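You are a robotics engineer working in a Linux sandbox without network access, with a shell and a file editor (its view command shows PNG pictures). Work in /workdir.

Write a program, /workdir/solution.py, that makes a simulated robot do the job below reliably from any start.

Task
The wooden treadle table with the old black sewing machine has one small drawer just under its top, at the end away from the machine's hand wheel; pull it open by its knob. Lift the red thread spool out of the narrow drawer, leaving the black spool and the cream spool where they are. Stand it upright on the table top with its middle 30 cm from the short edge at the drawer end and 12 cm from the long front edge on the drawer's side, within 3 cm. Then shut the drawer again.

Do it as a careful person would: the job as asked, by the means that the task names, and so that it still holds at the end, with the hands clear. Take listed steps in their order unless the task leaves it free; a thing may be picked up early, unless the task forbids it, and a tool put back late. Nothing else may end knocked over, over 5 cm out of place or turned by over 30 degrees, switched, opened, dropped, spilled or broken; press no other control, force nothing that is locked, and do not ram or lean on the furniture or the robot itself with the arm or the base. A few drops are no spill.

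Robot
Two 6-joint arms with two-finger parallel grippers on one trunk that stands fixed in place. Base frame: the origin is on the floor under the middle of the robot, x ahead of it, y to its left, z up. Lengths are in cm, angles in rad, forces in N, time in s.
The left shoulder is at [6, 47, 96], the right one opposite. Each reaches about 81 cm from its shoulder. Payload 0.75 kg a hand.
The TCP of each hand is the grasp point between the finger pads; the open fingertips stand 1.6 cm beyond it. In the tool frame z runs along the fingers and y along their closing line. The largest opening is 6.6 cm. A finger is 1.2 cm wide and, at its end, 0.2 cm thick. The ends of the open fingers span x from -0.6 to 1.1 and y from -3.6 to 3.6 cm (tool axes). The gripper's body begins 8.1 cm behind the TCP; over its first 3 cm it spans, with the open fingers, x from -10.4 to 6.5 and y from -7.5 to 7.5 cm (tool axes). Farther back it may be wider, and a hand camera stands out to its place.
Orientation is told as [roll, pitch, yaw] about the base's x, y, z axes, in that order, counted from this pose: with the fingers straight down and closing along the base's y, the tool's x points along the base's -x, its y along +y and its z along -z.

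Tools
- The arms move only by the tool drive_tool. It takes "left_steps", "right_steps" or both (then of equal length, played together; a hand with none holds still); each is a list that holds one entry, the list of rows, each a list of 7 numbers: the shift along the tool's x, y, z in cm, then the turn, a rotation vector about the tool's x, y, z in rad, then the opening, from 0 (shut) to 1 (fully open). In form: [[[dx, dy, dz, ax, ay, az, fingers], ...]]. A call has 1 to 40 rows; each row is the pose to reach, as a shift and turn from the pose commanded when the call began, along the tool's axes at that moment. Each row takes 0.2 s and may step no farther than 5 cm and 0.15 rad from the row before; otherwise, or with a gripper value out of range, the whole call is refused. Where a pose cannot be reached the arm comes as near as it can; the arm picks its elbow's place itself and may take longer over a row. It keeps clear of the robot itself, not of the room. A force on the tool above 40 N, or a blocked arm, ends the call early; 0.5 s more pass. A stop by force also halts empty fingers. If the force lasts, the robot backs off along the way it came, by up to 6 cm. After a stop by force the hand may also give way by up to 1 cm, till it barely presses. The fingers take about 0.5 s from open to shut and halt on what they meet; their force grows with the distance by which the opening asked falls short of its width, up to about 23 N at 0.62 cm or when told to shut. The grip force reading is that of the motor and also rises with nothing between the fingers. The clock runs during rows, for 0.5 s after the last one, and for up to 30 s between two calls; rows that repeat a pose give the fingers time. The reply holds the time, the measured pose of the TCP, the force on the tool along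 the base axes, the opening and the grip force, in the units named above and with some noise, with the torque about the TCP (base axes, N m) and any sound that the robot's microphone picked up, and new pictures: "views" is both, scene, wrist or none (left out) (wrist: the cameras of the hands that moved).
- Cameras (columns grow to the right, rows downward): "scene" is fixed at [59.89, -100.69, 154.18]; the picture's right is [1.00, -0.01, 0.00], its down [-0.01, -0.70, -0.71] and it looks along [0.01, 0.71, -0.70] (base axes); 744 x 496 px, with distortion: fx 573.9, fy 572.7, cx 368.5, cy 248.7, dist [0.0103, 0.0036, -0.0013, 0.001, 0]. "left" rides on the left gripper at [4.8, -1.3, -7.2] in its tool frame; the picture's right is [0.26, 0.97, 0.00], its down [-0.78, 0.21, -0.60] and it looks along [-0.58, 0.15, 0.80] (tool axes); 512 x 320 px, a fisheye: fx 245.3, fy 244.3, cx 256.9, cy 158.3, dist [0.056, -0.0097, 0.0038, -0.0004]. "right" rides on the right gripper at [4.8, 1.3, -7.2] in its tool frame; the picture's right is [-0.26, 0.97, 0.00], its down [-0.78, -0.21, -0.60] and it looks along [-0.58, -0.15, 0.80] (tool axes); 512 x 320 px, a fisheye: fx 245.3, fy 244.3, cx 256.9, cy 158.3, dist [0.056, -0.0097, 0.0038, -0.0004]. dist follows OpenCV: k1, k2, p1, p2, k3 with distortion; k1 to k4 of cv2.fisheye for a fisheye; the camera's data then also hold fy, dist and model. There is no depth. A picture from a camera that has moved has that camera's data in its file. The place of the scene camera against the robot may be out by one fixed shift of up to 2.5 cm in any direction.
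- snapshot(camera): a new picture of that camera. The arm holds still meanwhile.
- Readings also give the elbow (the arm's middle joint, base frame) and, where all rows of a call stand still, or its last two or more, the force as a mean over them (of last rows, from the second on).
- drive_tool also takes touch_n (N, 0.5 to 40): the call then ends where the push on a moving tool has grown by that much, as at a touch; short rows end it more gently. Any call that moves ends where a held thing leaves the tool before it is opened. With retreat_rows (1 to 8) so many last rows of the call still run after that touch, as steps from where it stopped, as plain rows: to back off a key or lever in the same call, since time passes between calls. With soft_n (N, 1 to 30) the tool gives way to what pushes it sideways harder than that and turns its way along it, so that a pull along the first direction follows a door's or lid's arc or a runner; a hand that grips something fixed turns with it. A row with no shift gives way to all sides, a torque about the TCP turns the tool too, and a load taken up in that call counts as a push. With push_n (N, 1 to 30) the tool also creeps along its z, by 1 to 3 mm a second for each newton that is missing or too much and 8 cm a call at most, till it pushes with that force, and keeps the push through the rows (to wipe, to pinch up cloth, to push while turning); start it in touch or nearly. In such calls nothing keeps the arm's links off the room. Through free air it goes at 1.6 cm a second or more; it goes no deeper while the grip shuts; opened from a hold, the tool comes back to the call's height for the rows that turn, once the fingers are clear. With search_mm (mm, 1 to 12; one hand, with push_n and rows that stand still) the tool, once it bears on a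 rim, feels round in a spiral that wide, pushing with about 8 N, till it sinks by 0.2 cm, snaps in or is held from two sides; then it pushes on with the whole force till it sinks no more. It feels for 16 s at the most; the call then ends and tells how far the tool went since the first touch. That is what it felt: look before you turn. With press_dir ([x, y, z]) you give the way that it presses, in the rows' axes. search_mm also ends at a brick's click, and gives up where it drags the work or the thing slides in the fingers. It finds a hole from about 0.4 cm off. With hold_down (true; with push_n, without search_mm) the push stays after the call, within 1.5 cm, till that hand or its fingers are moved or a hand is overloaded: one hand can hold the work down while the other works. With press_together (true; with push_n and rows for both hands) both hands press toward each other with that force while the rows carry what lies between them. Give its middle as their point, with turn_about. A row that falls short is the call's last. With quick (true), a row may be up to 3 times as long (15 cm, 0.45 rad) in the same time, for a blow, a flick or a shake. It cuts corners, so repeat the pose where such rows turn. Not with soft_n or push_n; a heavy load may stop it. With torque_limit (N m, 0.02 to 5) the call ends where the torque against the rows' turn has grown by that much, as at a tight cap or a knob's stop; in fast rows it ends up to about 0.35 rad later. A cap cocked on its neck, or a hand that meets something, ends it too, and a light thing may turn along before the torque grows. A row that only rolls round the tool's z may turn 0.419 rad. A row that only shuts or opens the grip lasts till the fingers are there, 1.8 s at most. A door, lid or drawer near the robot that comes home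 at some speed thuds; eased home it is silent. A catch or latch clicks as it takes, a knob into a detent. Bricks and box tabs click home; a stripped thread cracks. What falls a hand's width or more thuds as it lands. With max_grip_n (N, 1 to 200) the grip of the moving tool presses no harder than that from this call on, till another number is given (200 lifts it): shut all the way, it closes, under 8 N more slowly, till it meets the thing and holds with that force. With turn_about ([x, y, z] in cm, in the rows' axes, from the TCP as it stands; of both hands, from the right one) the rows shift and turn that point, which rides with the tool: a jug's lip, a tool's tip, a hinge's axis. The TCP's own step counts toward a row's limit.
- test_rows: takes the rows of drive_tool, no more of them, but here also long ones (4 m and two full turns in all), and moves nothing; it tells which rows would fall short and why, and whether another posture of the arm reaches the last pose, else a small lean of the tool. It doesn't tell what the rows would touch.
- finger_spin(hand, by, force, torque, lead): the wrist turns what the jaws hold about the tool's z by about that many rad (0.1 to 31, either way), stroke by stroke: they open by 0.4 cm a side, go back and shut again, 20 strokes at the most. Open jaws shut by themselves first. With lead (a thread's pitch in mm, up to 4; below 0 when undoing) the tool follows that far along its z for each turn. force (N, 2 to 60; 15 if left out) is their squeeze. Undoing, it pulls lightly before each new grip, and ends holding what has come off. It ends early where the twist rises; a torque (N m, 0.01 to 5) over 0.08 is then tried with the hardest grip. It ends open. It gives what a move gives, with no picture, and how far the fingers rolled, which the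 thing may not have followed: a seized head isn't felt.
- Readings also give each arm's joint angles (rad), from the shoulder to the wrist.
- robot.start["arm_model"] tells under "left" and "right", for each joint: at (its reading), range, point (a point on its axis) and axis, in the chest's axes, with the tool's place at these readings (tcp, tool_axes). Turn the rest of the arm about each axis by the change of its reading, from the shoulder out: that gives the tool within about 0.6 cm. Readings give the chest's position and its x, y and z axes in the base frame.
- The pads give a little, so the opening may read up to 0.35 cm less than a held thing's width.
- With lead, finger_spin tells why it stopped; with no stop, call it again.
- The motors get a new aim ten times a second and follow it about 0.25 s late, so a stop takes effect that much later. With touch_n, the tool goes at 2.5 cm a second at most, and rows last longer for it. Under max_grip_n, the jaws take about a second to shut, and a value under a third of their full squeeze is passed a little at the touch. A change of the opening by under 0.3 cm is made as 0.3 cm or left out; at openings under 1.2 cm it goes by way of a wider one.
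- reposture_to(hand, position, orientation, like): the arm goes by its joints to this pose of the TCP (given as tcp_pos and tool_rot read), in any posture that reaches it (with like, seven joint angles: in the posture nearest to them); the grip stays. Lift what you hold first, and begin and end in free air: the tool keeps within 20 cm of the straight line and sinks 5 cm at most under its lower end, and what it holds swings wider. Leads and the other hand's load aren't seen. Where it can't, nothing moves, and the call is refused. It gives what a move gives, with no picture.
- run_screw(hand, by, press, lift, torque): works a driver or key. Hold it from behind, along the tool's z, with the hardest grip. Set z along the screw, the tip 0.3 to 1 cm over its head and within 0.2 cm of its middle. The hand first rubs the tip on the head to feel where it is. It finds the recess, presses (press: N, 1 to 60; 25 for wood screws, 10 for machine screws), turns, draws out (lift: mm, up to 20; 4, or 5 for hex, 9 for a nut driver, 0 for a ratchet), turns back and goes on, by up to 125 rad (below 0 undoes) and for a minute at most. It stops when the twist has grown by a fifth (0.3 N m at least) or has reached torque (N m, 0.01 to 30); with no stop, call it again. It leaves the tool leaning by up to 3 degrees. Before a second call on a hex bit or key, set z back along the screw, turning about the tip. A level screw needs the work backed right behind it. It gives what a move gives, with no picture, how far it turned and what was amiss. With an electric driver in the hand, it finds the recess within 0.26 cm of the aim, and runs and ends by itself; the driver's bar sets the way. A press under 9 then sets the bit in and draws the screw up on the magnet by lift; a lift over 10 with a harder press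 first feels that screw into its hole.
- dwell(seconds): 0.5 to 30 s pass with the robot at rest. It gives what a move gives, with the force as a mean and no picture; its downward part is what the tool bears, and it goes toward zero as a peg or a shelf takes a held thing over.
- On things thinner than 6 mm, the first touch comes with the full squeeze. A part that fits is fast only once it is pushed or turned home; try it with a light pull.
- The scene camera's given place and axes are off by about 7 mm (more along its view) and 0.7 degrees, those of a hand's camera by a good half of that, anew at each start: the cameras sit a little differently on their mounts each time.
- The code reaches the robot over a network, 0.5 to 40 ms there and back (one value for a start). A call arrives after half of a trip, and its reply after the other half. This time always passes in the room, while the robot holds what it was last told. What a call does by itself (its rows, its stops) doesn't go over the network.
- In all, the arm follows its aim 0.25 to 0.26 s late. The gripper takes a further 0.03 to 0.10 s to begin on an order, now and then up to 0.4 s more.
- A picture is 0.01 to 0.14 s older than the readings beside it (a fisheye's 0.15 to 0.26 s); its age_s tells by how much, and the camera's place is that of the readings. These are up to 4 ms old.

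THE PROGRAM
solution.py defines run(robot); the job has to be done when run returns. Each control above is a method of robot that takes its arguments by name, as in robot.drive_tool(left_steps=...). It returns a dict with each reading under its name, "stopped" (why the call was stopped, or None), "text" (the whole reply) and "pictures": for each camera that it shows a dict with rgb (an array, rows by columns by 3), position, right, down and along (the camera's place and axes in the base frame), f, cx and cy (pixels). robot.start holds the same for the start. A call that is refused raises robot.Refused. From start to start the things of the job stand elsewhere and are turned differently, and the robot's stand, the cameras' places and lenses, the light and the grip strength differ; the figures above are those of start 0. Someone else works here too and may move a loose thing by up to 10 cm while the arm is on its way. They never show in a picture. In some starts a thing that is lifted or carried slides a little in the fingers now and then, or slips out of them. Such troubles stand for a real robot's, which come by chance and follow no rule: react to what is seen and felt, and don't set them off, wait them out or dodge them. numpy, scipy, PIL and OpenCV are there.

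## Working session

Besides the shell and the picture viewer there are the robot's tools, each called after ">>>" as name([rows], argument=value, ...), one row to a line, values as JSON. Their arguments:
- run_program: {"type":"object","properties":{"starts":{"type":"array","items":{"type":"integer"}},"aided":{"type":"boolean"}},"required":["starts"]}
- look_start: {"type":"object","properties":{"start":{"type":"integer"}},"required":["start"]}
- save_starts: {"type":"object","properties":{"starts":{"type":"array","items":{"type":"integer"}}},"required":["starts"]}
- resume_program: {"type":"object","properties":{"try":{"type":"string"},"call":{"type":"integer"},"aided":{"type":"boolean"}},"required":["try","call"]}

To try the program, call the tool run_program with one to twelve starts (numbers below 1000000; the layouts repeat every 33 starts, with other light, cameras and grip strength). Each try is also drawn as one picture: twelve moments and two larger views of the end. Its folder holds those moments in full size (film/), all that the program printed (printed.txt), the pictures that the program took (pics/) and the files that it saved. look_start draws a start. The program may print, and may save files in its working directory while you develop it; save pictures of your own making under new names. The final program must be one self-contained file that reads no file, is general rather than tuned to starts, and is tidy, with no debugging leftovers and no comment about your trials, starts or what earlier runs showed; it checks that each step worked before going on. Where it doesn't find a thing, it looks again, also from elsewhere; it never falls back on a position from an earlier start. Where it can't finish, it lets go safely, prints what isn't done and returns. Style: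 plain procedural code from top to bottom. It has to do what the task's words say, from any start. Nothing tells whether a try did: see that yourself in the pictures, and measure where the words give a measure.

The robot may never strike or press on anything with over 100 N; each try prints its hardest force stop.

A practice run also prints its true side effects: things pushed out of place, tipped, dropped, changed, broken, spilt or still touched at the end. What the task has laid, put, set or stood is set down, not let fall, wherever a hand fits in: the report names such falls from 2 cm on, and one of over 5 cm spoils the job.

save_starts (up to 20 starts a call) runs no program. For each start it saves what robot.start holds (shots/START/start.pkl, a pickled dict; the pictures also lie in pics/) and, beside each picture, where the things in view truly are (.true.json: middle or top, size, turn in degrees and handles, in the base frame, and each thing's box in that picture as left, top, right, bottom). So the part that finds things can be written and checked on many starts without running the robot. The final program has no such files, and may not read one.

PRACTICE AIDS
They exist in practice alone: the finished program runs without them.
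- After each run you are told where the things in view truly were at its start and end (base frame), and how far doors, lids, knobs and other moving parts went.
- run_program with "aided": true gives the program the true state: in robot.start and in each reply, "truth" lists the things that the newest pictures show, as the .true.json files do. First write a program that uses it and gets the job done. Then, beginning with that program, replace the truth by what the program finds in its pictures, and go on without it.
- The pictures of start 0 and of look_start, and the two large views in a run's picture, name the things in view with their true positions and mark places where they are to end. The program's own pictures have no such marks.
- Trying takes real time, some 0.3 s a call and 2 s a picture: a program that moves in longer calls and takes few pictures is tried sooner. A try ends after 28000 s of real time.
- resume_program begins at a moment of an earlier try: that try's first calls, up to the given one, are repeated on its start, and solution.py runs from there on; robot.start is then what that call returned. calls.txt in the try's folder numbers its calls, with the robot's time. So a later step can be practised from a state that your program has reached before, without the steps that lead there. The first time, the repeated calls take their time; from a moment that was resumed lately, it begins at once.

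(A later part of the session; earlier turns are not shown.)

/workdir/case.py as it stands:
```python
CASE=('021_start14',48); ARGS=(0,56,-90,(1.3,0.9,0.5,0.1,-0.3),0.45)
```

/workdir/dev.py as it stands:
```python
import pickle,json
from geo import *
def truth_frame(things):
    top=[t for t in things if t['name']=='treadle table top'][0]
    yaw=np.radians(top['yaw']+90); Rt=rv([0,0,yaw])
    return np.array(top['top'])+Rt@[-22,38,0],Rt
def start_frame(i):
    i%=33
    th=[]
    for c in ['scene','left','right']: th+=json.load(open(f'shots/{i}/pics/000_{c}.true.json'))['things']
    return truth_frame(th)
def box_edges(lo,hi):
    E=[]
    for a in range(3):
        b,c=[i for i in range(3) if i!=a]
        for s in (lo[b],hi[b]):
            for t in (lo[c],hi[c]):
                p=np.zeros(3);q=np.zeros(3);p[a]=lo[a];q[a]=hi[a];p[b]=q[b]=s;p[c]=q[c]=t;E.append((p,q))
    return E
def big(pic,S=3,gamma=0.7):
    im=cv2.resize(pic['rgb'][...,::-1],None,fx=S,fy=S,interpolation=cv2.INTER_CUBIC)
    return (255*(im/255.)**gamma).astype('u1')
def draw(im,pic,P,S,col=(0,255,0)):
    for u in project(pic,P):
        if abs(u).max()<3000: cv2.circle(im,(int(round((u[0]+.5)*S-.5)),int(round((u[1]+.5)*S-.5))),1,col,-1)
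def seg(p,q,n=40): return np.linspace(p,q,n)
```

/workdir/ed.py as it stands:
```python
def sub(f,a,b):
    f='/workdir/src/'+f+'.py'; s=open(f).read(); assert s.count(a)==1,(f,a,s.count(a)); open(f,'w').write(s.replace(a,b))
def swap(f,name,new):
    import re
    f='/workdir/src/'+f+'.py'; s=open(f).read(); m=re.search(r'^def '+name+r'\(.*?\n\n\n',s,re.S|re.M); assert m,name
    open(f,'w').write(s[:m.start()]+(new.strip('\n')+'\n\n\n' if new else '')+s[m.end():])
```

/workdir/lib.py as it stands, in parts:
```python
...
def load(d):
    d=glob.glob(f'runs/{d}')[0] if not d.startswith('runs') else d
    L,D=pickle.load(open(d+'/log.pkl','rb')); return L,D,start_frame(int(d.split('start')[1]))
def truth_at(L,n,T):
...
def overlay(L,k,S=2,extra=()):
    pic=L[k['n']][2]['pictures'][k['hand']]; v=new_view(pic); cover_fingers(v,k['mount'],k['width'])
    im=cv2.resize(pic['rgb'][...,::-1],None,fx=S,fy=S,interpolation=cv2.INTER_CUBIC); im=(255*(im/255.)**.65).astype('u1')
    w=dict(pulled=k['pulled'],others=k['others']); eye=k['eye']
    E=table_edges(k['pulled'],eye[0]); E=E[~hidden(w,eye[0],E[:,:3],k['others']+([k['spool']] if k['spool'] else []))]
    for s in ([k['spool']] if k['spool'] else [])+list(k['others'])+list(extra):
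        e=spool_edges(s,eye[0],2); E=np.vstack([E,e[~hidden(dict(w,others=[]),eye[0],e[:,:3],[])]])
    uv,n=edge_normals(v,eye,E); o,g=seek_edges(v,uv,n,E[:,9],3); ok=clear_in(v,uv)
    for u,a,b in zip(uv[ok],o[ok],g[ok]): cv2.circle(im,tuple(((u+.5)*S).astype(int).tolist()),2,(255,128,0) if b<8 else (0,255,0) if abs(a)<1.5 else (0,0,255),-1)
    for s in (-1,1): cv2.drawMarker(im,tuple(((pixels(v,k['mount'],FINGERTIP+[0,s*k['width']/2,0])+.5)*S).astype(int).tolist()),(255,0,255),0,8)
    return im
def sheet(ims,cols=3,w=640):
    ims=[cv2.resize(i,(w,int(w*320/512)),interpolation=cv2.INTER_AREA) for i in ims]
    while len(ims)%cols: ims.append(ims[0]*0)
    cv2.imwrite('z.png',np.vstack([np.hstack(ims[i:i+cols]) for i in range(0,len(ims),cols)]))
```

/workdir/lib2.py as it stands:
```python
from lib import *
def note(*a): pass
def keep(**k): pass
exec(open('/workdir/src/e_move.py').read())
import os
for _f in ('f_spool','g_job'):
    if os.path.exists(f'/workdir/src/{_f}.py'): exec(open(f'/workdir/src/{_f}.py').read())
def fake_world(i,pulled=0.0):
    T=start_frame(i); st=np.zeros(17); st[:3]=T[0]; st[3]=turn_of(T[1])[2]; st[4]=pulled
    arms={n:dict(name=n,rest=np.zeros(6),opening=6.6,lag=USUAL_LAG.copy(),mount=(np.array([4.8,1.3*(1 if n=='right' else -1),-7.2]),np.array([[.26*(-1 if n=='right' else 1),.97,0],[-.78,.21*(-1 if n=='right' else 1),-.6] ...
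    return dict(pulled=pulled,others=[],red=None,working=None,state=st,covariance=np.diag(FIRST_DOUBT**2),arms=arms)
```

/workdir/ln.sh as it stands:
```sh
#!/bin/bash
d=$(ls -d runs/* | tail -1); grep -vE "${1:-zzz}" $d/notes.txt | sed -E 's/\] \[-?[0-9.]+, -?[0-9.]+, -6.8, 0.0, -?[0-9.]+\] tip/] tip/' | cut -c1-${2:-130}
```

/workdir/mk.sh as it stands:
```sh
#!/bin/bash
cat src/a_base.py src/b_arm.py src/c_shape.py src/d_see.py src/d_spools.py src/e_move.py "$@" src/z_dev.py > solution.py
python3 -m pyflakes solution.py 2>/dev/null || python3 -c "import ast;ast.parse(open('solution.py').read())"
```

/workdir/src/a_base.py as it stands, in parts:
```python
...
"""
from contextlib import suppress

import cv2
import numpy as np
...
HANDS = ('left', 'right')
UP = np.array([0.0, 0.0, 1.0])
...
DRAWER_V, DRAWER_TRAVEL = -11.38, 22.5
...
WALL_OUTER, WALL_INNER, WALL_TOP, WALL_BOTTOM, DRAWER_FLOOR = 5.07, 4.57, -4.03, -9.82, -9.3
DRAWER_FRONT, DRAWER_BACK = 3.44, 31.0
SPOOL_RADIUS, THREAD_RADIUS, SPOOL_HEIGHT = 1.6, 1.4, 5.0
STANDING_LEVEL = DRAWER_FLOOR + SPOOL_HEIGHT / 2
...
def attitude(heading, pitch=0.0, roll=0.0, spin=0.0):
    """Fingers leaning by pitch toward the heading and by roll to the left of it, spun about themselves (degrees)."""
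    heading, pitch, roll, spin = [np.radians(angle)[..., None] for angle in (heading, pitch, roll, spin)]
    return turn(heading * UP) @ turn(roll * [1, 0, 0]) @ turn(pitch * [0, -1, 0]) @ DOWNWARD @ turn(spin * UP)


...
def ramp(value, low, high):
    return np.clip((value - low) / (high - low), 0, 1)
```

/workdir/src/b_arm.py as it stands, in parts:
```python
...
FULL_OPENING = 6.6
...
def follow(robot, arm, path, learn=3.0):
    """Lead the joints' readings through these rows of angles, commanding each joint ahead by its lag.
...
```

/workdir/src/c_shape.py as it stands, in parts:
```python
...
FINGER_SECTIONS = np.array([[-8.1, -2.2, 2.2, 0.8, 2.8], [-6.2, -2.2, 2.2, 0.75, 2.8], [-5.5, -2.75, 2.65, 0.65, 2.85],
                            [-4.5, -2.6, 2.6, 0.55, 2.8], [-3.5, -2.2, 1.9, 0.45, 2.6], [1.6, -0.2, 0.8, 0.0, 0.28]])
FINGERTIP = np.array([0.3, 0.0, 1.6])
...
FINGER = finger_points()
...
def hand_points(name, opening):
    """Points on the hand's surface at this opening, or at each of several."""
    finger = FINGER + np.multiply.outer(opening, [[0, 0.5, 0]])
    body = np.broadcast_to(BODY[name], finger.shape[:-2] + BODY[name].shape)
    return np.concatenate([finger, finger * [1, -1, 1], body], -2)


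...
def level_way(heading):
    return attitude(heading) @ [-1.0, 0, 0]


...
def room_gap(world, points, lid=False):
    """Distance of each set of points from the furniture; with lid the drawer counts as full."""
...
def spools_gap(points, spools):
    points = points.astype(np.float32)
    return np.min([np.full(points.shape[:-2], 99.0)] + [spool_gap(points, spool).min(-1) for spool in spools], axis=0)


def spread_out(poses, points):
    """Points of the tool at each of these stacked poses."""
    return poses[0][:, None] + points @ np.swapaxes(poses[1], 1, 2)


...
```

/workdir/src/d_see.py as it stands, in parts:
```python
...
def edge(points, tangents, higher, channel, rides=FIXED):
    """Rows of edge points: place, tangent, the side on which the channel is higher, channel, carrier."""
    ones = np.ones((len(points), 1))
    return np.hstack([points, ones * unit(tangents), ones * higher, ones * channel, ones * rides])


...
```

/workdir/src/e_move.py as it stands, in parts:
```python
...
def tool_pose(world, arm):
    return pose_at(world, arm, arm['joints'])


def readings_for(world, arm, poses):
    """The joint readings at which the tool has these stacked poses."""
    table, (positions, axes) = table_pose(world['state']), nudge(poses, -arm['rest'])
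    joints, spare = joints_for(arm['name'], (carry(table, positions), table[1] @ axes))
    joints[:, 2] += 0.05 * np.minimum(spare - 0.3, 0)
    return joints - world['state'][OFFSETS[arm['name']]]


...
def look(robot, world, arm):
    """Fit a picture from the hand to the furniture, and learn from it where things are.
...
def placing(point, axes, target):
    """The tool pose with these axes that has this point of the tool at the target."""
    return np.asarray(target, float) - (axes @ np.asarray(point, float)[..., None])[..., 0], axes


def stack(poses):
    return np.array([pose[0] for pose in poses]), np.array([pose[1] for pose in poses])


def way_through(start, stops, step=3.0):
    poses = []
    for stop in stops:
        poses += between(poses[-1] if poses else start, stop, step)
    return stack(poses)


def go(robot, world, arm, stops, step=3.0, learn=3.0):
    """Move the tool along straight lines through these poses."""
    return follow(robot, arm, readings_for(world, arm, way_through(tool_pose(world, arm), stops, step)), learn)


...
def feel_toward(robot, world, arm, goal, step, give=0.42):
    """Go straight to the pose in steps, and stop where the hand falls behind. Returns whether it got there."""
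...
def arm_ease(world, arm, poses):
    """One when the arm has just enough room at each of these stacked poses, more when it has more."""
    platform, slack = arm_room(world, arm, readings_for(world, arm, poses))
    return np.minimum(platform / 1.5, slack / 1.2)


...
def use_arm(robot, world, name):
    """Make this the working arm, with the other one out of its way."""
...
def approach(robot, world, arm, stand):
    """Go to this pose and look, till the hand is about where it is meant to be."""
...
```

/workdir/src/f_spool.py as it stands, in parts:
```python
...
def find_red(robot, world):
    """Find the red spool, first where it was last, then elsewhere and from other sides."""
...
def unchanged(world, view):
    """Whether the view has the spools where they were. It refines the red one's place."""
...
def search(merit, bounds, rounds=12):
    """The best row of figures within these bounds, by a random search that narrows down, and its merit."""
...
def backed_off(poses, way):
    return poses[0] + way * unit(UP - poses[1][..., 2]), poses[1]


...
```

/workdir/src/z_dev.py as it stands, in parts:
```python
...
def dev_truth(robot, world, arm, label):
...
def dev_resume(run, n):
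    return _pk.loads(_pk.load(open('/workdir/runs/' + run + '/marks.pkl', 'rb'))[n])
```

```bash
cd /workdir && cat > src/f_stroke.py <<'EOF'
# ---------------------------------------------------------------- coaxing the spool out of a tight place

LANE = WALL_INNER - SPOOL_RADIUS
FLAT_PITCH = 65.5
OPEN_FINGERS = np.vstack([(FINGER + [0, FULL_OPENING / 2, 0]) * [1, side, 1] for side in (-1, 1)])


def crowding(world, middles):
    """The gap that a spool standing at each of these places has to the other spools."""
    gaps = [np.linalg.norm((middles - other[0])[..., :2], axis=-1) - 2 * SPOOL_RADIUS for other in world['others']]
    return np.min([np.full(middles.shape[:-1], 9.0), *gaps], axis=0)


def prospects(world):
    """A function that rates places in the drawer: by the most open place to be reached from there, less the way."""
    step, front = 0.25, DRAWER_FRONT + SPOOL_RADIUS - world['pulled']
    ticks = np.arange(front - 1, 9.0, step), DRAWER_V + np.arange(-LANE, LANE + step, step)
    places = np.stack(np.meshgrid(*ticks, [STANDING_LEVEL], indexing='ij'), -1)[:, :, 0]
    u, beside, crowd = places[..., 0], LANE - abs(places[..., 1] - DRAWER_V), crowding(world, places)
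    lengthwise = ramp(-u, 3, 7) * ramp(u - front, 0, 4)
    openness = 10 * np.minimum(np.minimum(beside + 1.2 * lengthwise, 2), np.minimum(0.3 - 0.6 * u, 0.7 * crowd))
    costs, rating = step * np.array([[4, 3, 4], [2.5, 0, 2.5], [1.6, 1, 1.6]]), openness
    for _ in range(len(u)):
        rating = np.maximum(rating, grey_dilation(rating, structure=-costs) - 2 * np.maximum(0.3 - crowd, 0))
    return lambda middles: map_coordinates(rating, (middles - places[0, 0]).T[:2] / step, order=1, mode='nearest')


def stroke_stops(axes, tips, heading, slope):
    """The tool's positions for these places of the lower fingertip, with the ways in and out under the top's edge."""
    corner = FINGERTIP - np.outer(np.sign(axes[:, 2, 1]), [0, FULL_OPENING / 2 + FINGER_SECTIONS[-1, 4], 0])
    outward = -attitude(heading, 90 - slope)[..., 2]
    mouths = [tip + np.clip(tip[:, :1] + 1.5, 2, 10) * outward for tip in (tips[0], tips[-1])]
    stands = [backed_off((mouth, axes), 3.0)[0] for mouth in mouths]
    return placing(corner, axes, [stands[0], mouths[0], *tips, mouths[1], stands[1]])[0]


def hook_stroke(spool, rows):
    """The lower finger's sloping back is laid on the spool's far rim and draws it along.

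    Like roll_stroke it returns the tool's axes, its stops, the way to press, the spool's end and the stroke's worth.
    """
    heading, pitch, spin, over, lift, slope, veer, length = rows.T
    axes, dip = attitude(heading, pitch, 0, spin), over * np.tan(np.radians(FLAT_PITCH - pitch))
    touch = spool[0] + (SPOOL_RADIUS + over)[:, None] * level_way(heading) + np.outer(SPOOL_HEIGHT / 2 - dip, UP)
    drag, rise = -length[:, None] * level_way(heading + veer), np.outer(dip + lift, UP)
    tips = [touch + rise, touch, touch + drag / 2, touch + drag, touch + drag + rise]
    end = spool[0] + drag
    worth = 0.4 * ramp(FLAT_PITCH - pitch, 2, 10) + 0.4 * ramp(over, 0, 0.9) - (veer / 50)**2 - 0.5
    worth -= np.maximum(abs(end[:, 1] - DRAWER_V) - LANE, 0)
    return axes, stroke_stops(axes, tips, heading, slope), -0.45 * UP, end, worth


def roll_stroke(spool, rows):
    """The lower finger presses the spool to the nearer side wall and rolls it along that."""
    heading, pitch, spin, depth, first, last, aside, slope, veer = rows.T
    axes, toward = attitude(heading, pitch, 0, spin), np.array([0, np.copysign(1, spool[0][1] - DRAWER_V), 0])
    corner = FINGERTIP - np.outer(np.sign(axes[:, 2, 1]), [0, FULL_OPENING / 2 + FINGER_SECTIONS[-1, 4], 0])
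    points = spread_out(placing(corner, axes, -np.outer(depth, UP)), OPEN_FINGERS)
    points[np.linalg.norm(points[..., :2], axis=-1) > 4.5] = 9.0
    start = spool[0] * [1, 0, 1] + [0, DRAWER_V, 0] + LANE * toward
    tips, worth = [], 0.4 * ramp(depth, 0.5, 1.2) - 0.4
    for offset in (first, (first + last) / 2, last):
        along = points[..., 0] + offset[:, None]
        reach = np.where(abs(along) < SPOOL_RADIUS, points @ toward + np.sqrt(abs(SPOOL_RADIUS**2 - along**2)), -9)
        deep, whole = [np.where(points[..., 2] < level, reach, -9) for level in (-0.5, 0.0)]
        skew = abs(along[np.arange(len(rows)), deep.argmax(1)])
        worth -= 2 * np.maximum(whole.max(1) - deep.max(1) - 0.05, 0) + np.maximum(skew - 0.6, 0)
        tips.append(start + np.c_[2 * offset - first, -toward[1] * deep.max(1), SPOOL_HEIGHT / 2 - depth])
    gap = (start - spool[0]) @ toward
    tips = [tips[0] - np.outer(gap + aside, toward), *tips, tips[-1] - np.outer(aside, toward)]
    end = start + np.outer(last - first, [1, 0, 0])
    return axes, stroke_stops(axes, tips, heading + veer, slope), 0.65 * toward, end, worth - 0.3 * max(gap - 0.8, 0)


def stroke_room(world, arm, axes, stops):
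    """The least room that the hand has along each stroke, and the arm's ease."""
    hand, gaps = hand_points(arm['name'], FULL_OPENING) @ np.swapaxes(axes, 1, 2), []
    for index in (0, 1, 1.35, 1.7, 2, 3, 3.5, 4, 4.5, 5, 6, 6.5, 7):
        first, share = int(index), index % 1
        points = hand + (stops[first] + share * (stops[first + 1] - stops[first]))[:, None]
        gaps += [room_gap(world, points) + 0.1, spools_gap(points, world['others'])]
        if index <= 2:
            gaps.append(1.5 * spools_gap(points, [world['red']]) + 0.1)
    return np.min(gaps, axis=0), np.min([arm_ease(world, arm, (stops[i], axes)) for i in (0, 3, 5, 8)], axis=0)


def plan_stroke(world, arm):
    """The best stroke for this arm: its merit, its room, its kind and its row of figures."""
    red, rating, best = world['red'], prospects(world), (-np.inf,)
    hook = [(0.3, 1.2), (0.05, 0.6), (3, 45), (-28, 28), (1, 8)]
    roll = [(0.55, 1.8), (-2.0, 2.2), (-1.6, 1.6), (0.15, 0.8), (0, 30), (-20, 20)]
    choices = [(hook_stroke, [(-45, 45), (35, 62), (spin, spin), *hook]) for spin in (-90, 90)]
    if red[0][0] > -3:
        choices += [(roll_stroke, [(-25, 25), (52, 80), (spin - 20, spin + 20), *roll]) for spin in (-90, 90)]
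    else:
        choices += [(roll_stroke, [(-120, 120), (-30, 30), spins, *roll[:4], (70, 90), (0, 0)]) for spins in ((-9, -1), (1, 9))]
    for kind, bounds in choices:
        def merit(rows):
            axes, stops, _, end, worth = kind(red, rows)
            room, ease = stroke_room(world, arm, axes, stops)
            bump = np.min([crowding(world, red[0] + share * (end - red[0])) for share in (0.25, 0.5, 0.75, 1)], axis=0)
            gain = rating(end) - rating(red[0][None]) + 0.2
            worth += 0.35 * np.log(np.maximum(gain, 0.2)) + 0.5 * np.minimum(gain - 0.2, 0) + np.minimum(bump - 0.3, 0)
            return worth + np.minimum(2 * room, 0.45 + 0.5 * np.minimum(room, 1)) + 0.7 * np.minimum(ease - 1, 0)

        row, value = search(merit, bounds, 16)
        axes, stops, _, end, worth = kind(red, row[None])
        room, ease = stroke_room(world, arm, axes, stops)
        note('coax plan', arm['name'], kind.__name__, value, 'room', room[0], 'ease', ease[0], 'worth', worth[0], 'end', end[0, :2] - [0, DRAWER_V], row)  # DEV
        value += 0.1 * (arm['name'] == world['working'])
        if value > best[0]:
            best = value, min(room[0], ease[0]), kind, row
    return best


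def stroke(robot, world, arm, kind, row):
    def stop(index, pressed=False):
        axes, stops, press, _, _ = kind(world['red'], row[None])
        return stops[index, 0] + pressed * press, axes[0]

    arm['opening'] = FULL_OPENING
    if not unchanged(world, approach(robot, world, arm, stop(0))):
        return
    go(robot, world, arm, [stop(1)], 1.0)
    way_out = [stop(1), stop(0)]
    if unchanged(world, look(robot, world, arm)) and feel_toward(robot, world, arm, stop(2), 0.7, 0.5):
        dev_truth(robot, world, arm, 'beside')  # DEV
        go(robot, world, arm, [stop(3, True)], 0.2, 0)
        note('  pressed', tool_pose(world, arm)[0] - stop(3, True)[0], arm['force'])  # DEV
        dev_truth(robot, world, arm, 'pressed')  # DEV
        for index in (4, 5):
            follow(robot, arm, readings_for(world, arm, way_through(stop(index - 1, True), [stop(index, True)], 0.25)), 0)
            note('  dragged', tool_pose(world, arm)[0] - stop(index, True)[0], arm['force'])  # DEV
            dev_truth(robot, world, arm, 'dragged')  # DEV
        go(robot, world, arm, [stop(6)], 0.3)
        way_out = [stop(7), stop(8)]
        world['red'] = kind(world['red'], row[None])[3][0], UP
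    go(robot, world, arm, way_out, 0.7)
    dev_truth(robot, world, arm, 'out')  # DEV


EOF
sed -i 's/^from scipy.optimize import .*/from scipy.ndimage import grey_dilation, map_coordinates/' src/a_base.py; grep -n "least_squares\|minimize(" src/*.py
sed -i "s/('f_spool','g_job')/('f_spool','f_stroke','g_job')/" lib2.py
cat > s2.py <<'EOF'
from lib2 import *
S=pickle.load(open('survey.pkl','rb'))
import lib2
def pr(*a): print(*[np.round(x,2) if not isinstance(x,str) else x for x in a][1:])
lib2.note=pr
for i in map(int,sys.argv[1:]):
    w=fake_world(i,22.5); w['others']=[(p-[.28,0,0],UP) for p in S[i]['spools'][1:]]; w['red']=(S[i]['spools'][0]-[.28,0,0],UP)
    print('==',i,*[np.round(p[:2]-[.28,DRAWER_V],1) for p in S[i]['spools']])
    t=time.time()
    for n in HANDS: plan_stroke(w,w['arms'][n])
    print('%.1fs'%(time.time()-t))
EOF
export OMP_NUM_THREADS=1; (python3 s2.py 12 8 6 > o0.txt 2>&1 & python3 s2.py 19 1 4 > o1.txt 2>&1; wait); cat o0.txt o1.txt
```

```text
== 12 [5.6 2.9] [-7.  -2.6] [ 5.  -2.7]
left hook_stroke -0.62 room -0.79 ease 1.0 worth 0.21 end [-2.    1.53] [ -5.05  55.17 -90.     0.94   0.49  38.33  14.92   7.75]
left hook_stroke -0.62 room -0.78 ease 1.0 worth 0.26 end [-0.95  2.45] [-6.8  52.03 90.    0.94  0.5   9.67 10.41  6.59]
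left roll_stroke 0.21 room 0.32 ease 0.51 worth -0.03 end [4.83 2.97] [ -10.66   62.   -106.23    1.17    0.43   -0.37    0.21   21.65    7.21]
left roll_stroke 0.14 room 0.3 ease 0.66 worth -0.01 end [5.23 2.97] [-10.62  59.65  77.79   1.21  -0.39  -0.79   0.36  23.47  10.78]
right hook_stroke -1.07 room -0.8 ease 0.29 worth 0.29 end [-1.13  0.94] [ 19.92  54.99 -90.     0.99   0.47  33.26  -4.06   7.03]
right hook_stroke -0.98 room -0.8 ease 0.39 worth 0.29 end [-2.07  1.  ] [18.35 55.38 90.    0.9   0.3   4.09 -4.8   7.92]
right roll_stroke 0.52 room 0.32 ease 1.0 worth -0.0 end [4.99 2.97] [  5.47  58.78 -89.85   1.28  -0.06  -0.7    0.55  19.35   3.83]
right roll_stroke 0.65 room 0.33 ease 1.0 worth 0.0 end [4.66 2.97] [ 3.83 58.18 94.58  1.21  0.25 -0.73  0.16 27.96 -4.16]
7.7s
== 8 [2.4 1.1] [-5.5  1.2] [-17.2   1.2]
left hook_stroke 0.76 room 0.3 ease 2.84 worth -0.19 end [-0.95  0.96] [  0.11  62.   -90.     0.54   0.1    7.39   2.51   3.35]
left hook_stroke 0.73 room 0.16 ease 2.58 worth -0.24 end [-3.81 -1.89] [ 2.65 62.   90.    0.89  0.05 17.74 23.12  6.89]
left roll_stroke -0.31 room 0.19 ease 1.0 worth -0.57 end [0.51 2.97] [  6.77  52.   -87.94   0.88   1.57  -0.3    0.65  18.51  -7.  ]
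left roll_stroke -0.25 room 0.19 ease 1.51 worth -0.52 end [0.51 2.97] [ -0.21  52.    90.26   0.85   1.51  -0.37   0.8   17.66 -15.66]
right hook_stroke -1.15 room -0.52 ease 0.45 worth -0.3 end [-1.11 -1.85] [ 44.39  62.   -90.     0.3    0.05   3.    -4.17   4.59]
right hook_stroke -1.25 room -0.69 ease 0.5 worth -0.11 end [-1.21 -1.84] [45.   62.   90.    0.74  0.05  9.3  -5.68  4.65]
right roll_stroke -1.73 room 0.04 ease -0.85 worth -0.48 end [0.31 2.97] [ 25.    52.92 -73.81   0.92   1.44  -0.63   0.15  25.89  -7.76]
right roll_stroke -2.0 room -0.13 ease -0.83 worth -0.52 end [0.06 2.97] [ 25.    52.   102.39   0.86   1.7   -0.63   0.33  22.31 -16.33]
7.7s
== 6 [-17.3   2.8] [-11.2  -1.1] [ 0.8 -1.1]
left hook_stroke -0.2 room 0.02 ease 0.41 worth 0.17 end [-18.13   2.28] [ 12.58  35.   -90.     1.01   0.22  44.48  18.3    1.  ]
left hook_stroke 0.39 room 0.04 ease 1.21 worth 0.21 end [-17.97   2.08] [30.15 35.   90.    0.97  0.52 25.12 15.28  1.  ]
left roll_stroke 0.04 room 0.59 ease 4.05 worth 0.0 end [-17.55   2.97] [ -7.94 -14.85  -8.11   1.33   1.08   0.8    0.34  90.     0.  ]
left roll_stroke 0.24 room 1.0 ease 1.26 worth 0.0 end [-17.42   2.97] [-67.94  -9.91   7.59   1.78   0.09  -0.06   0.65  86.13   0.  ]
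right hook_stroke -0.2 room 0.03 ease 0.42 worth 0.11 end [-18.1    2.23] [ 12.27  35.   -90.     0.98   0.21  45.    22.02   1.  ]
right hook_stroke 0.37 room 0.06 ease 1.0 worth 0.14 end [-17.96   2.06] [26.58 35.   90.    0.93  0.46 35.6  20.17  1.  ]
right roll_stroke 0.24 room 0.99 ease 1.38 worth -0.0 end [-17.28   2.97] [-76.84  -1.9   -1.6    1.43   0.84   0.84   0.71  78.72   0.  ]
right roll_stroke 0.24 room 1.12 ease 1.71 worth 0.0 end [-16.87   2.97] [-67.06 -10.23   5.69   1.35   0.24   0.64   0.76  84.13   0.  ]
7.7s
== 19 [-2.8  2.8] [-9.  -1.9] [ 3.  -1.9]
left hook_stroke 0.68 room 0.51 ease 1.0 worth -0.01 end [-3.98  2.09] [  4.09  46.82 -90.     0.9    0.14  25.39  28.     1.41]
left hook_stroke 0.71 room 0.79 ease 1.0 worth -0.01 end [-3.96  2.21] [ 0.01 49.73 90.    0.93  0.21 35.25 27.87  1.33]
left roll_stroke 0.01 room 0.21 ease 1.05 worth -0.18 end [-1.74  2.97] [  -6.85   57.5  -110.      0.9    -0.72    0.32    0.2    29.04    5.42]
left roll_stroke 0.23 room 0.32 ease 1.3 worth -0.18 end [-1.58  2.97] [-14.05  52.83  95.87   0.89  -0.91   0.3    0.18   9.44   3.89]
right hook_stroke 1.01 room 0.38 ease 1.05 worth 0.12 end [-4.2   1.53] [ 21.4   55.41 -90.     0.9    0.3    3.25  21.17   1.93]
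right hook_stroke 1.03 room 0.71 ease 1.69 worth 0.02 end [-4.21  1.63] [13.94 54.79 90.    0.9   0.43 38.36 26.26  1.87]
right roll_stroke 0.09 room 0.34 ease 1.08 worth -0.13 end [-2.21  2.97] [ 21.22  54.43 -82.92   0.97   1.02   1.6    0.77  29.34  -2.51]
right roll_stroke 0.18 room 0.33 ease 1.06 worth -0.22 end [-1.7   2.97] [ 17.31  52.    84.68   0.82  -0.57   0.51   0.38  15.18 -12.33]
7.8s
== 1 [ 0.9 -2.9] [-5.4  1.1] [-17.3   1.2]
left hook_stroke 0.86 room 0.29 ease 0.97 worth -0.11 end [-1.46 -1.7 ] [-27.47  60.84 -90.     0.58   0.05  24.76   1.21   2.62]
left hook_stroke 0.91 room 0.27 ease 0.99 worth -0.0 end [-1.21 -1.51] [-28.97  57.94  90.     0.51   0.05  25.18  -3.84   2.49]
left roll_stroke 0.51 room 0.31 ease 1.26 worth -0.16 end [-0.18 -2.97] [-21.11  52.7  -94.44   0.91   2.2    1.13   0.25  28.61  -5.4 ]
left roll_stroke 0.45 room 0.3 ease 1.26 worth -0.15 end [ 0.05 -2.97] [-20.15  52.68  87.46   0.95   2.08   1.23   0.43  27.38  -5.65]
right hook_stroke 1.62 room 0.35 ease 2.47 worth 0.29 end [-6.94 -2.35] [  0.01  55.53 -90.     0.9    0.05  27.08  -3.74   7.85]
right hook_stroke 1.57 room 0.29 ease 1.71 worth 0.29 end [-6.88 -2.19] [-1.24 55.27 90.    0.89  0.1  15.   -3.75  7.79]
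right roll_stroke 0.47 room 0.31 ease 1.91 worth -0.17 end [-0.07 -2.97] [ -0.71  52.5  -85.75   0.9    2.13   1.17   0.76  19.15 -13.36]
right roll_stroke 0.46 room 0.32 ease 1.43 worth -0.21 end [-0.16 -2.97] [ -0.6   52.43  97.29   0.84   1.98   0.93   0.76  26.03 -16.16]
7.7s
== 4 [5.7 2.9] [-7.6 -2.5] [ 4.4 -2.5]
left hook_stroke -0.53 room -0.79 ease 1.12 worth 0.29 end [-2.23  1.52] [  4.92  55.26 -90.     0.89   0.06  32.53   4.66   8.  ]
left hook_stroke -0.54 room -0.81 ease 1.39 worth 0.3 end [-2.12  1.08] [10.77 48.79 90.    0.91  0.05 21.91  2.11  7.98]
left roll_stroke 0.64 room 0.3 ease 1.65 worth 0.0 end [4.67 2.97] [ -3.86  58.13 -96.23   1.21   0.24  -0.75   0.18  17.55 -10.46]
left roll_stroke 0.52 room 0.36 ease 2.13 worth -0.0 end [5.06 2.97] [-6.13 60.97 82.29  1.32 -0.16 -0.76  0.2  14.83 19.77]
right hook_stroke -2.42 room -0.82 ease -0.99 worth -0.02 end [-0.35 -1.05] [ 45.    59.89 -90.     0.81   0.48  21.18 -12.01   7.16]
right hook_stroke -2.19 room -0.81 ease -0.75 worth 0.04 end [-0.36 -1.39] [44.99 56.28 90.    0.48  0.59  8.88 -9.78  7.36]
right roll_stroke -2.35 room -0.55 ease -1.02 worth -0.01 end [4.13 2.97] [ 25.    58.6  -70.     1.18   0.88  -0.64   0.15   0.34 -15.38]
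right roll_stroke -1.8 room -0.27 ease -0.65 worth -0.01 end [5.02 2.97] [ 25.    56.57 110.     1.17  -0.01  -0.65   0.19  21.06  -2.11]
8.0s
```

```bash
cd /workdir && cat > /tmp/e.py <<'EOF'
from ed import *
swap('f_stroke','stroke_stops','''
def lower_tip(axes):
    """The outer edge of the lower one of the open fingertips, for each of these stacked axes."""
    return FINGERTIP - np.outer(np.sign(axes[:, 2, 1]), [0, FULL_OPENING / 2 + FINGER_SECTIONS[-1, 4], 0])


def stroke_stops(axes, tips, heading, slope):
    """The tool's positions for these places of the lower fingertip, with the ways in and out under the top's edge."""
    outward = -attitude(heading, 90 - slope)[..., 2]
    mouths = [tip + np.clip(tip[:, :1] + 1.5, 2, 10) * outward for tip in (tips[0], tips[-1])]
    stands = [backed_off((mouth, axes), 3.0)[0] for mouth in mouths]
    return placing(lower_tip(axes), axes, [stands[0], mouths[0], *tips, mouths[1], stands[1]])[0]
''')
swap('f_stroke','hook_stroke','''
def hook_stroke(spool, rows):
    """The lower finger's sloping back is laid on the spool's far rim and draws it along.

    Like roll_stroke it returns the tool's axes, its stops, the way to press, the spool's end and the stroke's worth.
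    """
    heading, pitch, spin, over, lift, slope, veer, length = rows.T
    axes, dip = attitude(heading, pitch, 0, spin), over * np.tan(np.radians(FLAT_PITCH - pitch))
    touch = spool[0] + (SPOOL_RADIUS + over)[:, None] * level_way(heading) + np.outer(SPOOL_HEIGHT / 2 - dip, UP)
    drag, rise = -length[:, None] * level_way(heading + veer), np.outer(dip + lift, UP)
    tips = [touch + rise, touch, touch + drag / 2, touch + drag, touch + drag + rise]
    worth = 0.4 * ramp(FLAT_PITCH - pitch, 2, 10) + 0.4 * ramp(over, 0, 0.9) + 0.3 * lift - (veer / 50)**2 - 0.6
    return axes, stroke_stops(axes, tips, heading, slope), -0.45 * UP, spool[0] + drag, worth
''')
swap('f_stroke','roll_stroke','''
def roll_stroke(wall, spool, rows):
    """The lower finger presses the spool to a wall and rolls it along that. The wall is told as the way to it."""
    heading, pitch, spin, depth, first, last, aside, slope, veer = rows.T
    axes, (toward, gap) = attitude(heading, pitch, 0, spin), wall
    lengthwise = np.cross(UP, toward)
    points = spread_out(placing(lower_tip(axes), axes, -np.outer(depth, UP)), OPEN_FINGERS)
    points[np.linalg.norm(points[..., :2], axis=-1) > 4.5] = 9.0
    tips, worth = [], 0.4 * ramp(depth, 0.5, 1.2) + 0.3 * aside - 0.3 * max(gap - 0.8, 0) - 0.55
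    for offset in (first, (first + last) / 2, last):
        along = points @ lengthwise + offset[:, None]
        reach = np.where(abs(along) < SPOOL_RADIUS, points @ toward + np.sqrt(abs(SPOOL_RADIUS**2 - along**2)), -9)
        deep, whole = [np.where(points[..., 2] < level, reach, -9) for level in (-0.5, 0.0)]
        skew = abs(along[np.arange(len(rows)), deep.argmax(1)])
        worth -= 2 * np.maximum(whole.max(1) - deep.max(1) - 0.05, 0) + np.maximum(skew - 0.6, 0)
        tips.append(spool[0] + np.c_[2 * offset - first, gap - deep.max(1), SPOOL_HEIGHT / 2 - depth] @ [lengthwise, toward, UP])
    tips = [tips[0] - np.outer(gap + aside, toward), *tips, tips[-1] - np.outer(aside, toward)]
    end = spool[0] + gap * toward + np.outer(last - first, lengthwise)
    return axes, stroke_stops(axes, tips, heading + veer, slope), 0.65 * toward, end, worth
''')
EOF
PYTHONPATH=. python3 /tmp/e.py; sed -n 1,200p src/f_stroke.py | grep -n "def "
```

```text
8:def crowding(world, middles):
14:def prospects(world):
28:def lower_tip(axes):
33:def stroke_stops(axes, tips, heading, slope):
41:def hook_stroke(spool, rows):
55:def roll_stroke(wall, spool, rows):
75:def stroke_room(world, arm, axes, stops):
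87:def plan_stroke(world, arm):
98:        def merit(rows):
116:def stroke(robot, world, arm, kind, row):
117:    def stop(index, pressed=False):
```

```bash
cd /workdir && cat > /tmp/e.py <<'EOF'
from ed import *
sub('f_stroke','''along that. The wall is told as the way to it."""''','''along that."""''')
sub('f_stroke','''    axes, (toward, gap) = attitude(heading, pitch, 0, spin), wall
    lengthwise = np.cross(UP, toward)
''','''    axes, toward = attitude(heading, pitch, 0, spin), wall[:3]
    lengthwise, gap = np.cross(UP, toward), wall_gap(wall, spool[0])
''')
sub('f_stroke','''def crowding(world''','''def walls(world):
    """The side walls and the front wall: the way to each, and how far that way a spool's middle can be."""
    return np.array([[0, 1, 0, LANE + DRAWER_V], [0, -1, 0, LANE - DRAWER_V],
                     [-1, 0, 0, world['pulled'] - DRAWER_FRONT - SPOOL_RADIUS]])


def wall_gap(wall, middles):
    return wall[3] - middles @ wall[:3]


def crowding(world''')
swap('f_stroke','plan_stroke','''
def plan_stroke(world, arm):
    """The best stroke for this arm: its merit, its room, its kind and its row of figures."""
    red, rating, best = world['red'], prospects(world), (-np.inf,)
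    hook = [(0.3, 1.2), (0.05, 0.6), (3, 45), (-28, 28), (1, 8)]
    roll = [(0.55, 1.8), (-2.2, 2.2), (-2.2, 2.2), (0.15, 0.8)]
    choices = [(hook_stroke, [(-45, 45), (35, 62), (spin, spin), *hook]) for spin in (-90, 90)]
    for wall in walls(world):
        for side in (-1, 1) if wall_gap(wall, red[0]) < 2 else ():
            flat = [(-25, 25), (52, 80), (90 * side - 20, 90 * side + 20), *roll, (0, 30), (-20, 20)]
            steep = [(-120, 120), (-30, 30), (5 * side - 4, 5 * side + 4), *roll, (70, 90), (0, 0)]
            choices.append((partial(roll_stroke, wall), flat if red[0][0] > -3 else steep))
    for kind, bounds in choices:
        def merit(rows):
            axes, stops, _, end, worth = kind(red, rows)
            room, ease = stroke_room(world, arm, axes, stops)
            bump = np.min([crowding(world, red[0] + share * (end - red[0])) - 0.3 for share in (0.25, 0.5, 0.75, 1)]
                          + [wall_gap(wall, end) for wall in walls(world)], axis=0)
            gain = rating(end) - rating(red[0][None])
            worth += 0.35 * np.log(np.maximum(gain, 0) + 0.2) + 0.5 * np.minimum(gain, 0) + np.minimum(bump, 0)
            return worth + np.minimum(2 * room, 0.45 + 0.5 * np.minimum(room, 1)) + 0.7 * np.minimum(ease - 1, 0)

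        row, value = search(merit, bounds, 16)
        axes, stops, _, end, worth = kind(red, row[None])
        room, ease = stroke_room(world, arm, axes, stops)
        note('coax plan', arm['name'], len(row), value, 'room', room[0], 'ease', ease[0], 'worth', worth[0], 'end', end[0, :2] - [0, DRAWER_V], row)  # DEV
        value += 0.1 * (arm['name'] == world['working'])
        if value > best[0]:
            best = value, min(room[0], ease[0]), kind, row
    return best
''')
sub('a_base','from contextlib import suppress\n','from contextlib import suppress\nfrom functools import partial\n')
EOF
PYTHONPATH=. python3 /tmp/e.py
cat > e9.py <<'EOF'
def run(robot):
    world = dev_resume(*CASE)
    for _ in range(ARGS):
        plans = {name: plan_stroke(world, arm) for name, arm in world['arms'].items()}
        name = max(plans, key=lambda name: plans[name][0]); note('coax choice', name, plans[name][0], plans[name][3])
        stroke(robot, world, use_arm(robot, world, name), *plans[name][2:])
        find_red(robot, world)
EOF
echo "CASE=('021_start12',70); ARGS=2" > case.py; ./mk.sh src/f_spool.py src/f_stroke.py e9.py case.py
```

```text
(no output)
```

>>> resume_program(try="021_start12", call=70, aided=true)

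```text
start 12: the program ran to its end; ended at 234 s after 64 calls; force stops 0; side effects: none; picture: runs/025_start12/film.png
truly, at the start (base frame, cm): treadle table drawer middle [59.1, 5.8, 68.4], slid to 0.0 (shut 0.0, open 22.5); treadle table top top [75.5, -16.5, 76.0], turned -70.0 degrees
truly, at the end (base frame, cm): treadle table drawer middle [38.0, -1.9, 68.4], slid to 22.5 (shut 0.0, open 22.5); thread spool middle [51.0, 6.0, 69.2], turned -112.0 degrees; treadle table top top [75.5, -16.5, 76.0], turned -70.0 degrees; thread spool middle [39.6, -4.4, 69.2], turned -89.0 degrees; thread spool middle [51.7, 0.3, 69.2], turned -90.0 degrees
truly, parts that move: treadle table drawer slides from 0 (shut) to 225 (open) mm: 0 at the start, 0 to 225 on the way, 225 at the end
```

```bash
cd /workdir && ./ln.sh "path|vantage|coax plan" 170
```

```text
[0] coax choice right 0.5 [6.73, 57.96, 96.53, 1.2, 0.14, 0.72, 0.3, 12.14, 8.36]
[3] look right x [0.08, -0.06, 0.13, 0.28, -0.41, 0.04, -0.0] share 0.9 sd [0.08, 0.07, 0.08] pulled 22.61 chi 0.84
[5] look right x [-0.03, -0.05, 0.02, 0.01, -0.16, 0.11, 0.0] share 0.9 sd [0.08, 0.05, 0.06] pulled 22.62 chi 0.23
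[6]   feel [0.01, -13.35, -0.37] [-0.02, -0.15, -0.01] [-10.5, -13.4, 9.1] 
[7]   feel [0.64, -13.18, -0.5] [0.01, 0.02, -0.14] [-11.1, -15.0, 9.3] 
[8]   feel [1.26, -13.02, -0.63] [-0.01, 0.11, 0.13] [-10.1, -13.9, 8.7] 
[9]   feel [1.88, -12.85, -0.76] [-0.03, -0.13, -0.14] [-10.5, -14.8, 9.6] 
[10]   feel [2.51, -12.68, -0.89] [0.03, -0.05, -0.03] [-10.1, -13.9, 8.0] 
[11]   feel [3.13, -12.51, -1.02] [-0.0, 0.02, -0.1] [-12.1, -14.4, 10.2] 
[12]   feel [3.76, -12.35, -1.15] [-0.06, 0.12, 0.08] [-10.0, -13.1, 10.1] 
[13]   feel [4.38, -12.18, -1.28] [0.02, -0.01, 0.02] [-11.3, -14.6, 9.7] 
[14]   feel [5.01, -12.01, -1.41] [-0.03, -0.05, -0.13] [-12.1, -15.1, 11.0] 
[15]   feel [5.63, -11.84, -1.53] [0.03, 0.0, 0.09] [-11.9, -13.5, 10.6] 
[16]   feel [6.25, -11.68, -1.66] [-0.02, -0.09, -0.1] [-12.3, -15.7, 10.5] 
[17] TRUE beside tip [7.56, -11.3, -2.58]
[18]   pressed [0.43, -0.76, 0.11] [-9.8, -19.8, 12.5]
[19] TRUE pressed tip [8.02, -10.81, -2.38]
[20]   dragged [0.49, -0.75, -0.07] [15.1, 15.0, -12.5]
[21] TRUE dragged tip [7.51, -10.77, -2.54]
[22]   dragged [0.43, -0.66, -0.12] [13.5, 14.0, -11.9]
[23] TRUE dragged tip [6.87, -10.59, -2.6]
[26] TRUE out [-7.85, -14.31, -6.8, 0.0, -89.0] tip [-0.88, -12.86, 1.07]
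[29] look right x [0.01, -0.04, -0.01, 0.05, -0.23, 0.15, -0.03] share 0.86 sd [0.09, 0.09, 0.05] pulled 22.59 chi 0.38
[31] look right x [0.02, 0.02, -0.14, -0.06, 0.06, 0.04, 0.01] share 0.85 sd [0.11, 0.09, 0.08] pulled 22.6 chi 0.37
[33] look right x [-0.17, 0.0, -0.04, -0.08, 0.13, -0.07, 0.0] share 0.88 sd [0.15, 0.06, 0.04] pulled 22.6 chi 0.51
[33] standing [-7.99, -14.33, 59.91, -2.1] [5.76, -8.55, 27.87, 26.38] [5.27, -13.95, 9.18, -4.93]
[33] red in drawer [5.76, -8.55, -6.8, 0.0, 0.0, 1.0, 27.87, 26.38] [5.76, -8.55, -6.8, 0.0, 0.0, 1.0, 27.87, 26.38]
[33] coax choice right 0.54 [8.02, 57.14, -84.63, 1.21, 0.18, 0.71, 0.52, 10.36, 5.88]
[35] look right x [0.1, -0.02, 0.02, 0.15, -0.43, -0.18, -0.0] share 0.9 sd [0.15, 0.21, 0.09] pulled 22.6 chi 0.76
[37] look right x [0.03, 0.01, -0.16, 0.01, -0.21, -0.07, -0.0] share 0.91 sd [0.2, 0.13, 0.05] pulled 22.6 chi 0.65
[37] red again [5.99, -8.41, -6.8, 0.23, 0.14, 14.87, 0.77]
[38]   feel [0.03, -12.65, -0.52] [0.06, 0.05, 0.02] [-10.2, -13.8, 8.8] 
[39]   feel [0.67, -12.49, -0.63] [-0.03, 0.03, -0.1] [-10.2, -13.5, 8.8] 
[40]   feel [1.31, -12.33, -0.74] [-0.06, 0.04, -0.04] [-10.9, -14.2, 9.0] 
[41]   feel [1.94, -12.16, -0.85] [-0.01, -0.01, -0.03] [-10.5, -14.0, 9.6] 
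[42]   feel [2.58, -12.0, -0.96] [0.06, -0.07, 0.01] [-11.4, -12.1, 10.5] 
[43]   feel [3.22, -11.84, -1.07] [0.01, -0.05, 0.06] [-12.3, -14.6, 9.4] 
[44]   feel [3.86, -11.67, -1.18] [-0.0, 0.1, -0.13] [-11.6, -15.3, 8.7] 
[45]   feel [4.49, -11.51, -1.29] [-0.04, 0.07, 0.04] [-11.0, -13.3, 9.0] 
[46]   feel [5.13, -11.35, -1.4] [-0.05, -0.04, 0.03] [-11.7, -13.8, 10.3] 
[47]   feel [5.77, -11.19, -1.51] [0.03, -0.0, 0.1] [-13.0, -14.3, 11.1] 
[48]   feel [6.41, -11.02, -1.62] [0.05, -0.12, -0.01] [-12.9, -14.4, 11.4] 
[49] TRUE beside tip [7.81, -11.26, -2.53]
[50]   pressed [0.3, -0.61, -0.1] [-9.6, -19.3, 12.4]
[51] TRUE pressed tip [8.07, -10.6, -2.61]
[52]   dragged [0.31, -0.68, -0.19] [14.7, 14.6, -14.6]
[53] TRUE dragged [5.13, -14.03, -6.8, 0.0, -90.0] tip [7.54, -10.58, -2.71]
[54]   dragged [0.07, -0.22, -0.27] [12.5, 15.0, -13.5]
[55] TRUE dragged [5.13, -14.03, -6.8, 0.0, -90.0] tip [6.78, -10.03, -2.79]
[58] TRUE out [-7.85, -14.31, -6.8, 0.0, -89.0] tip [-0.43, -12.74, 1.33]
[60] look right x [0.03, 0.04, 0.15, 0.14, -0.39, 0.11, -0.02] share 0.87 sd [0.09, 0.08, 0.05] pulled 22.59 chi 0.76
[62] look right x [0.09, -0.01, -0.08, -0.11, -0.01, -0.01, 0.01] share 0.84 sd [0.1, 0.08, 0.08] pulled 22.59 chi 0.29
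[64] look right x [-0.15, -0.01, 0.03, -0.03, 0.07, 0.0, 0.0] share 0.88 sd [0.15, 0.06, 0.04] pulled 22.6 chi 0.4
[64] standing [-7.99, -14.33, 59.83, -2.04] [6.48, -8.55, 27.91, 26.81] [5.27, -14.02, 12.32, -4.33]
[64] red in drawer [6.48, -8.55, -6.8, 0.0, 0.0, 1.0, 27.91, 26.81] [6.5, -8.55, -6.8, 0.0, 0.0, 1.0, 27.88, 26.79]
```

```bash
cd /workdir && ls runs/025_start12/pics | head -40; cat > s3.py <<'EOF'
from lib import *
L,D=pickle.load(open('runs/'+sys.argv[1]+'/log.pkl','rb'))
ims=[]
for n in map(int,sys.argv[2:]):
    p=list(L[n][2]['pictures'].values())[0]['rgb'][...,::-1]; im=(255*(p/255.)**.55).astype('u1').copy(); cv2.putText(im,str(n),(5,20),0,.7,(0,255,0),2); ims.append(im)
sheet(ims,2,768)
EOF
python3 s3.py 025_start12 17 19 21 23 49 55
```

```text
088_right.json
088_right.png
092_right.json
092_right.png
094_right.json
094_right.png
108_right.json
108_right.png
110_right.json
110_right.png
113_right.json
113_right.png
115_right.json
115_right.png
118_right.json
118_right.png
122_right.json
122_right.png
125_right.json
125_right.png
127_right.json
127_right.png
130_right.json
130_right.png
132_right.json
132_right.png
145_right.json
145_right.png
147_right.json
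147_right.png
149_right.json
149_right.png
151_right.json
151_right.png
155_right.json
155_right.png
158_right.json
158_right.png
160_right.json
160_right.png
```

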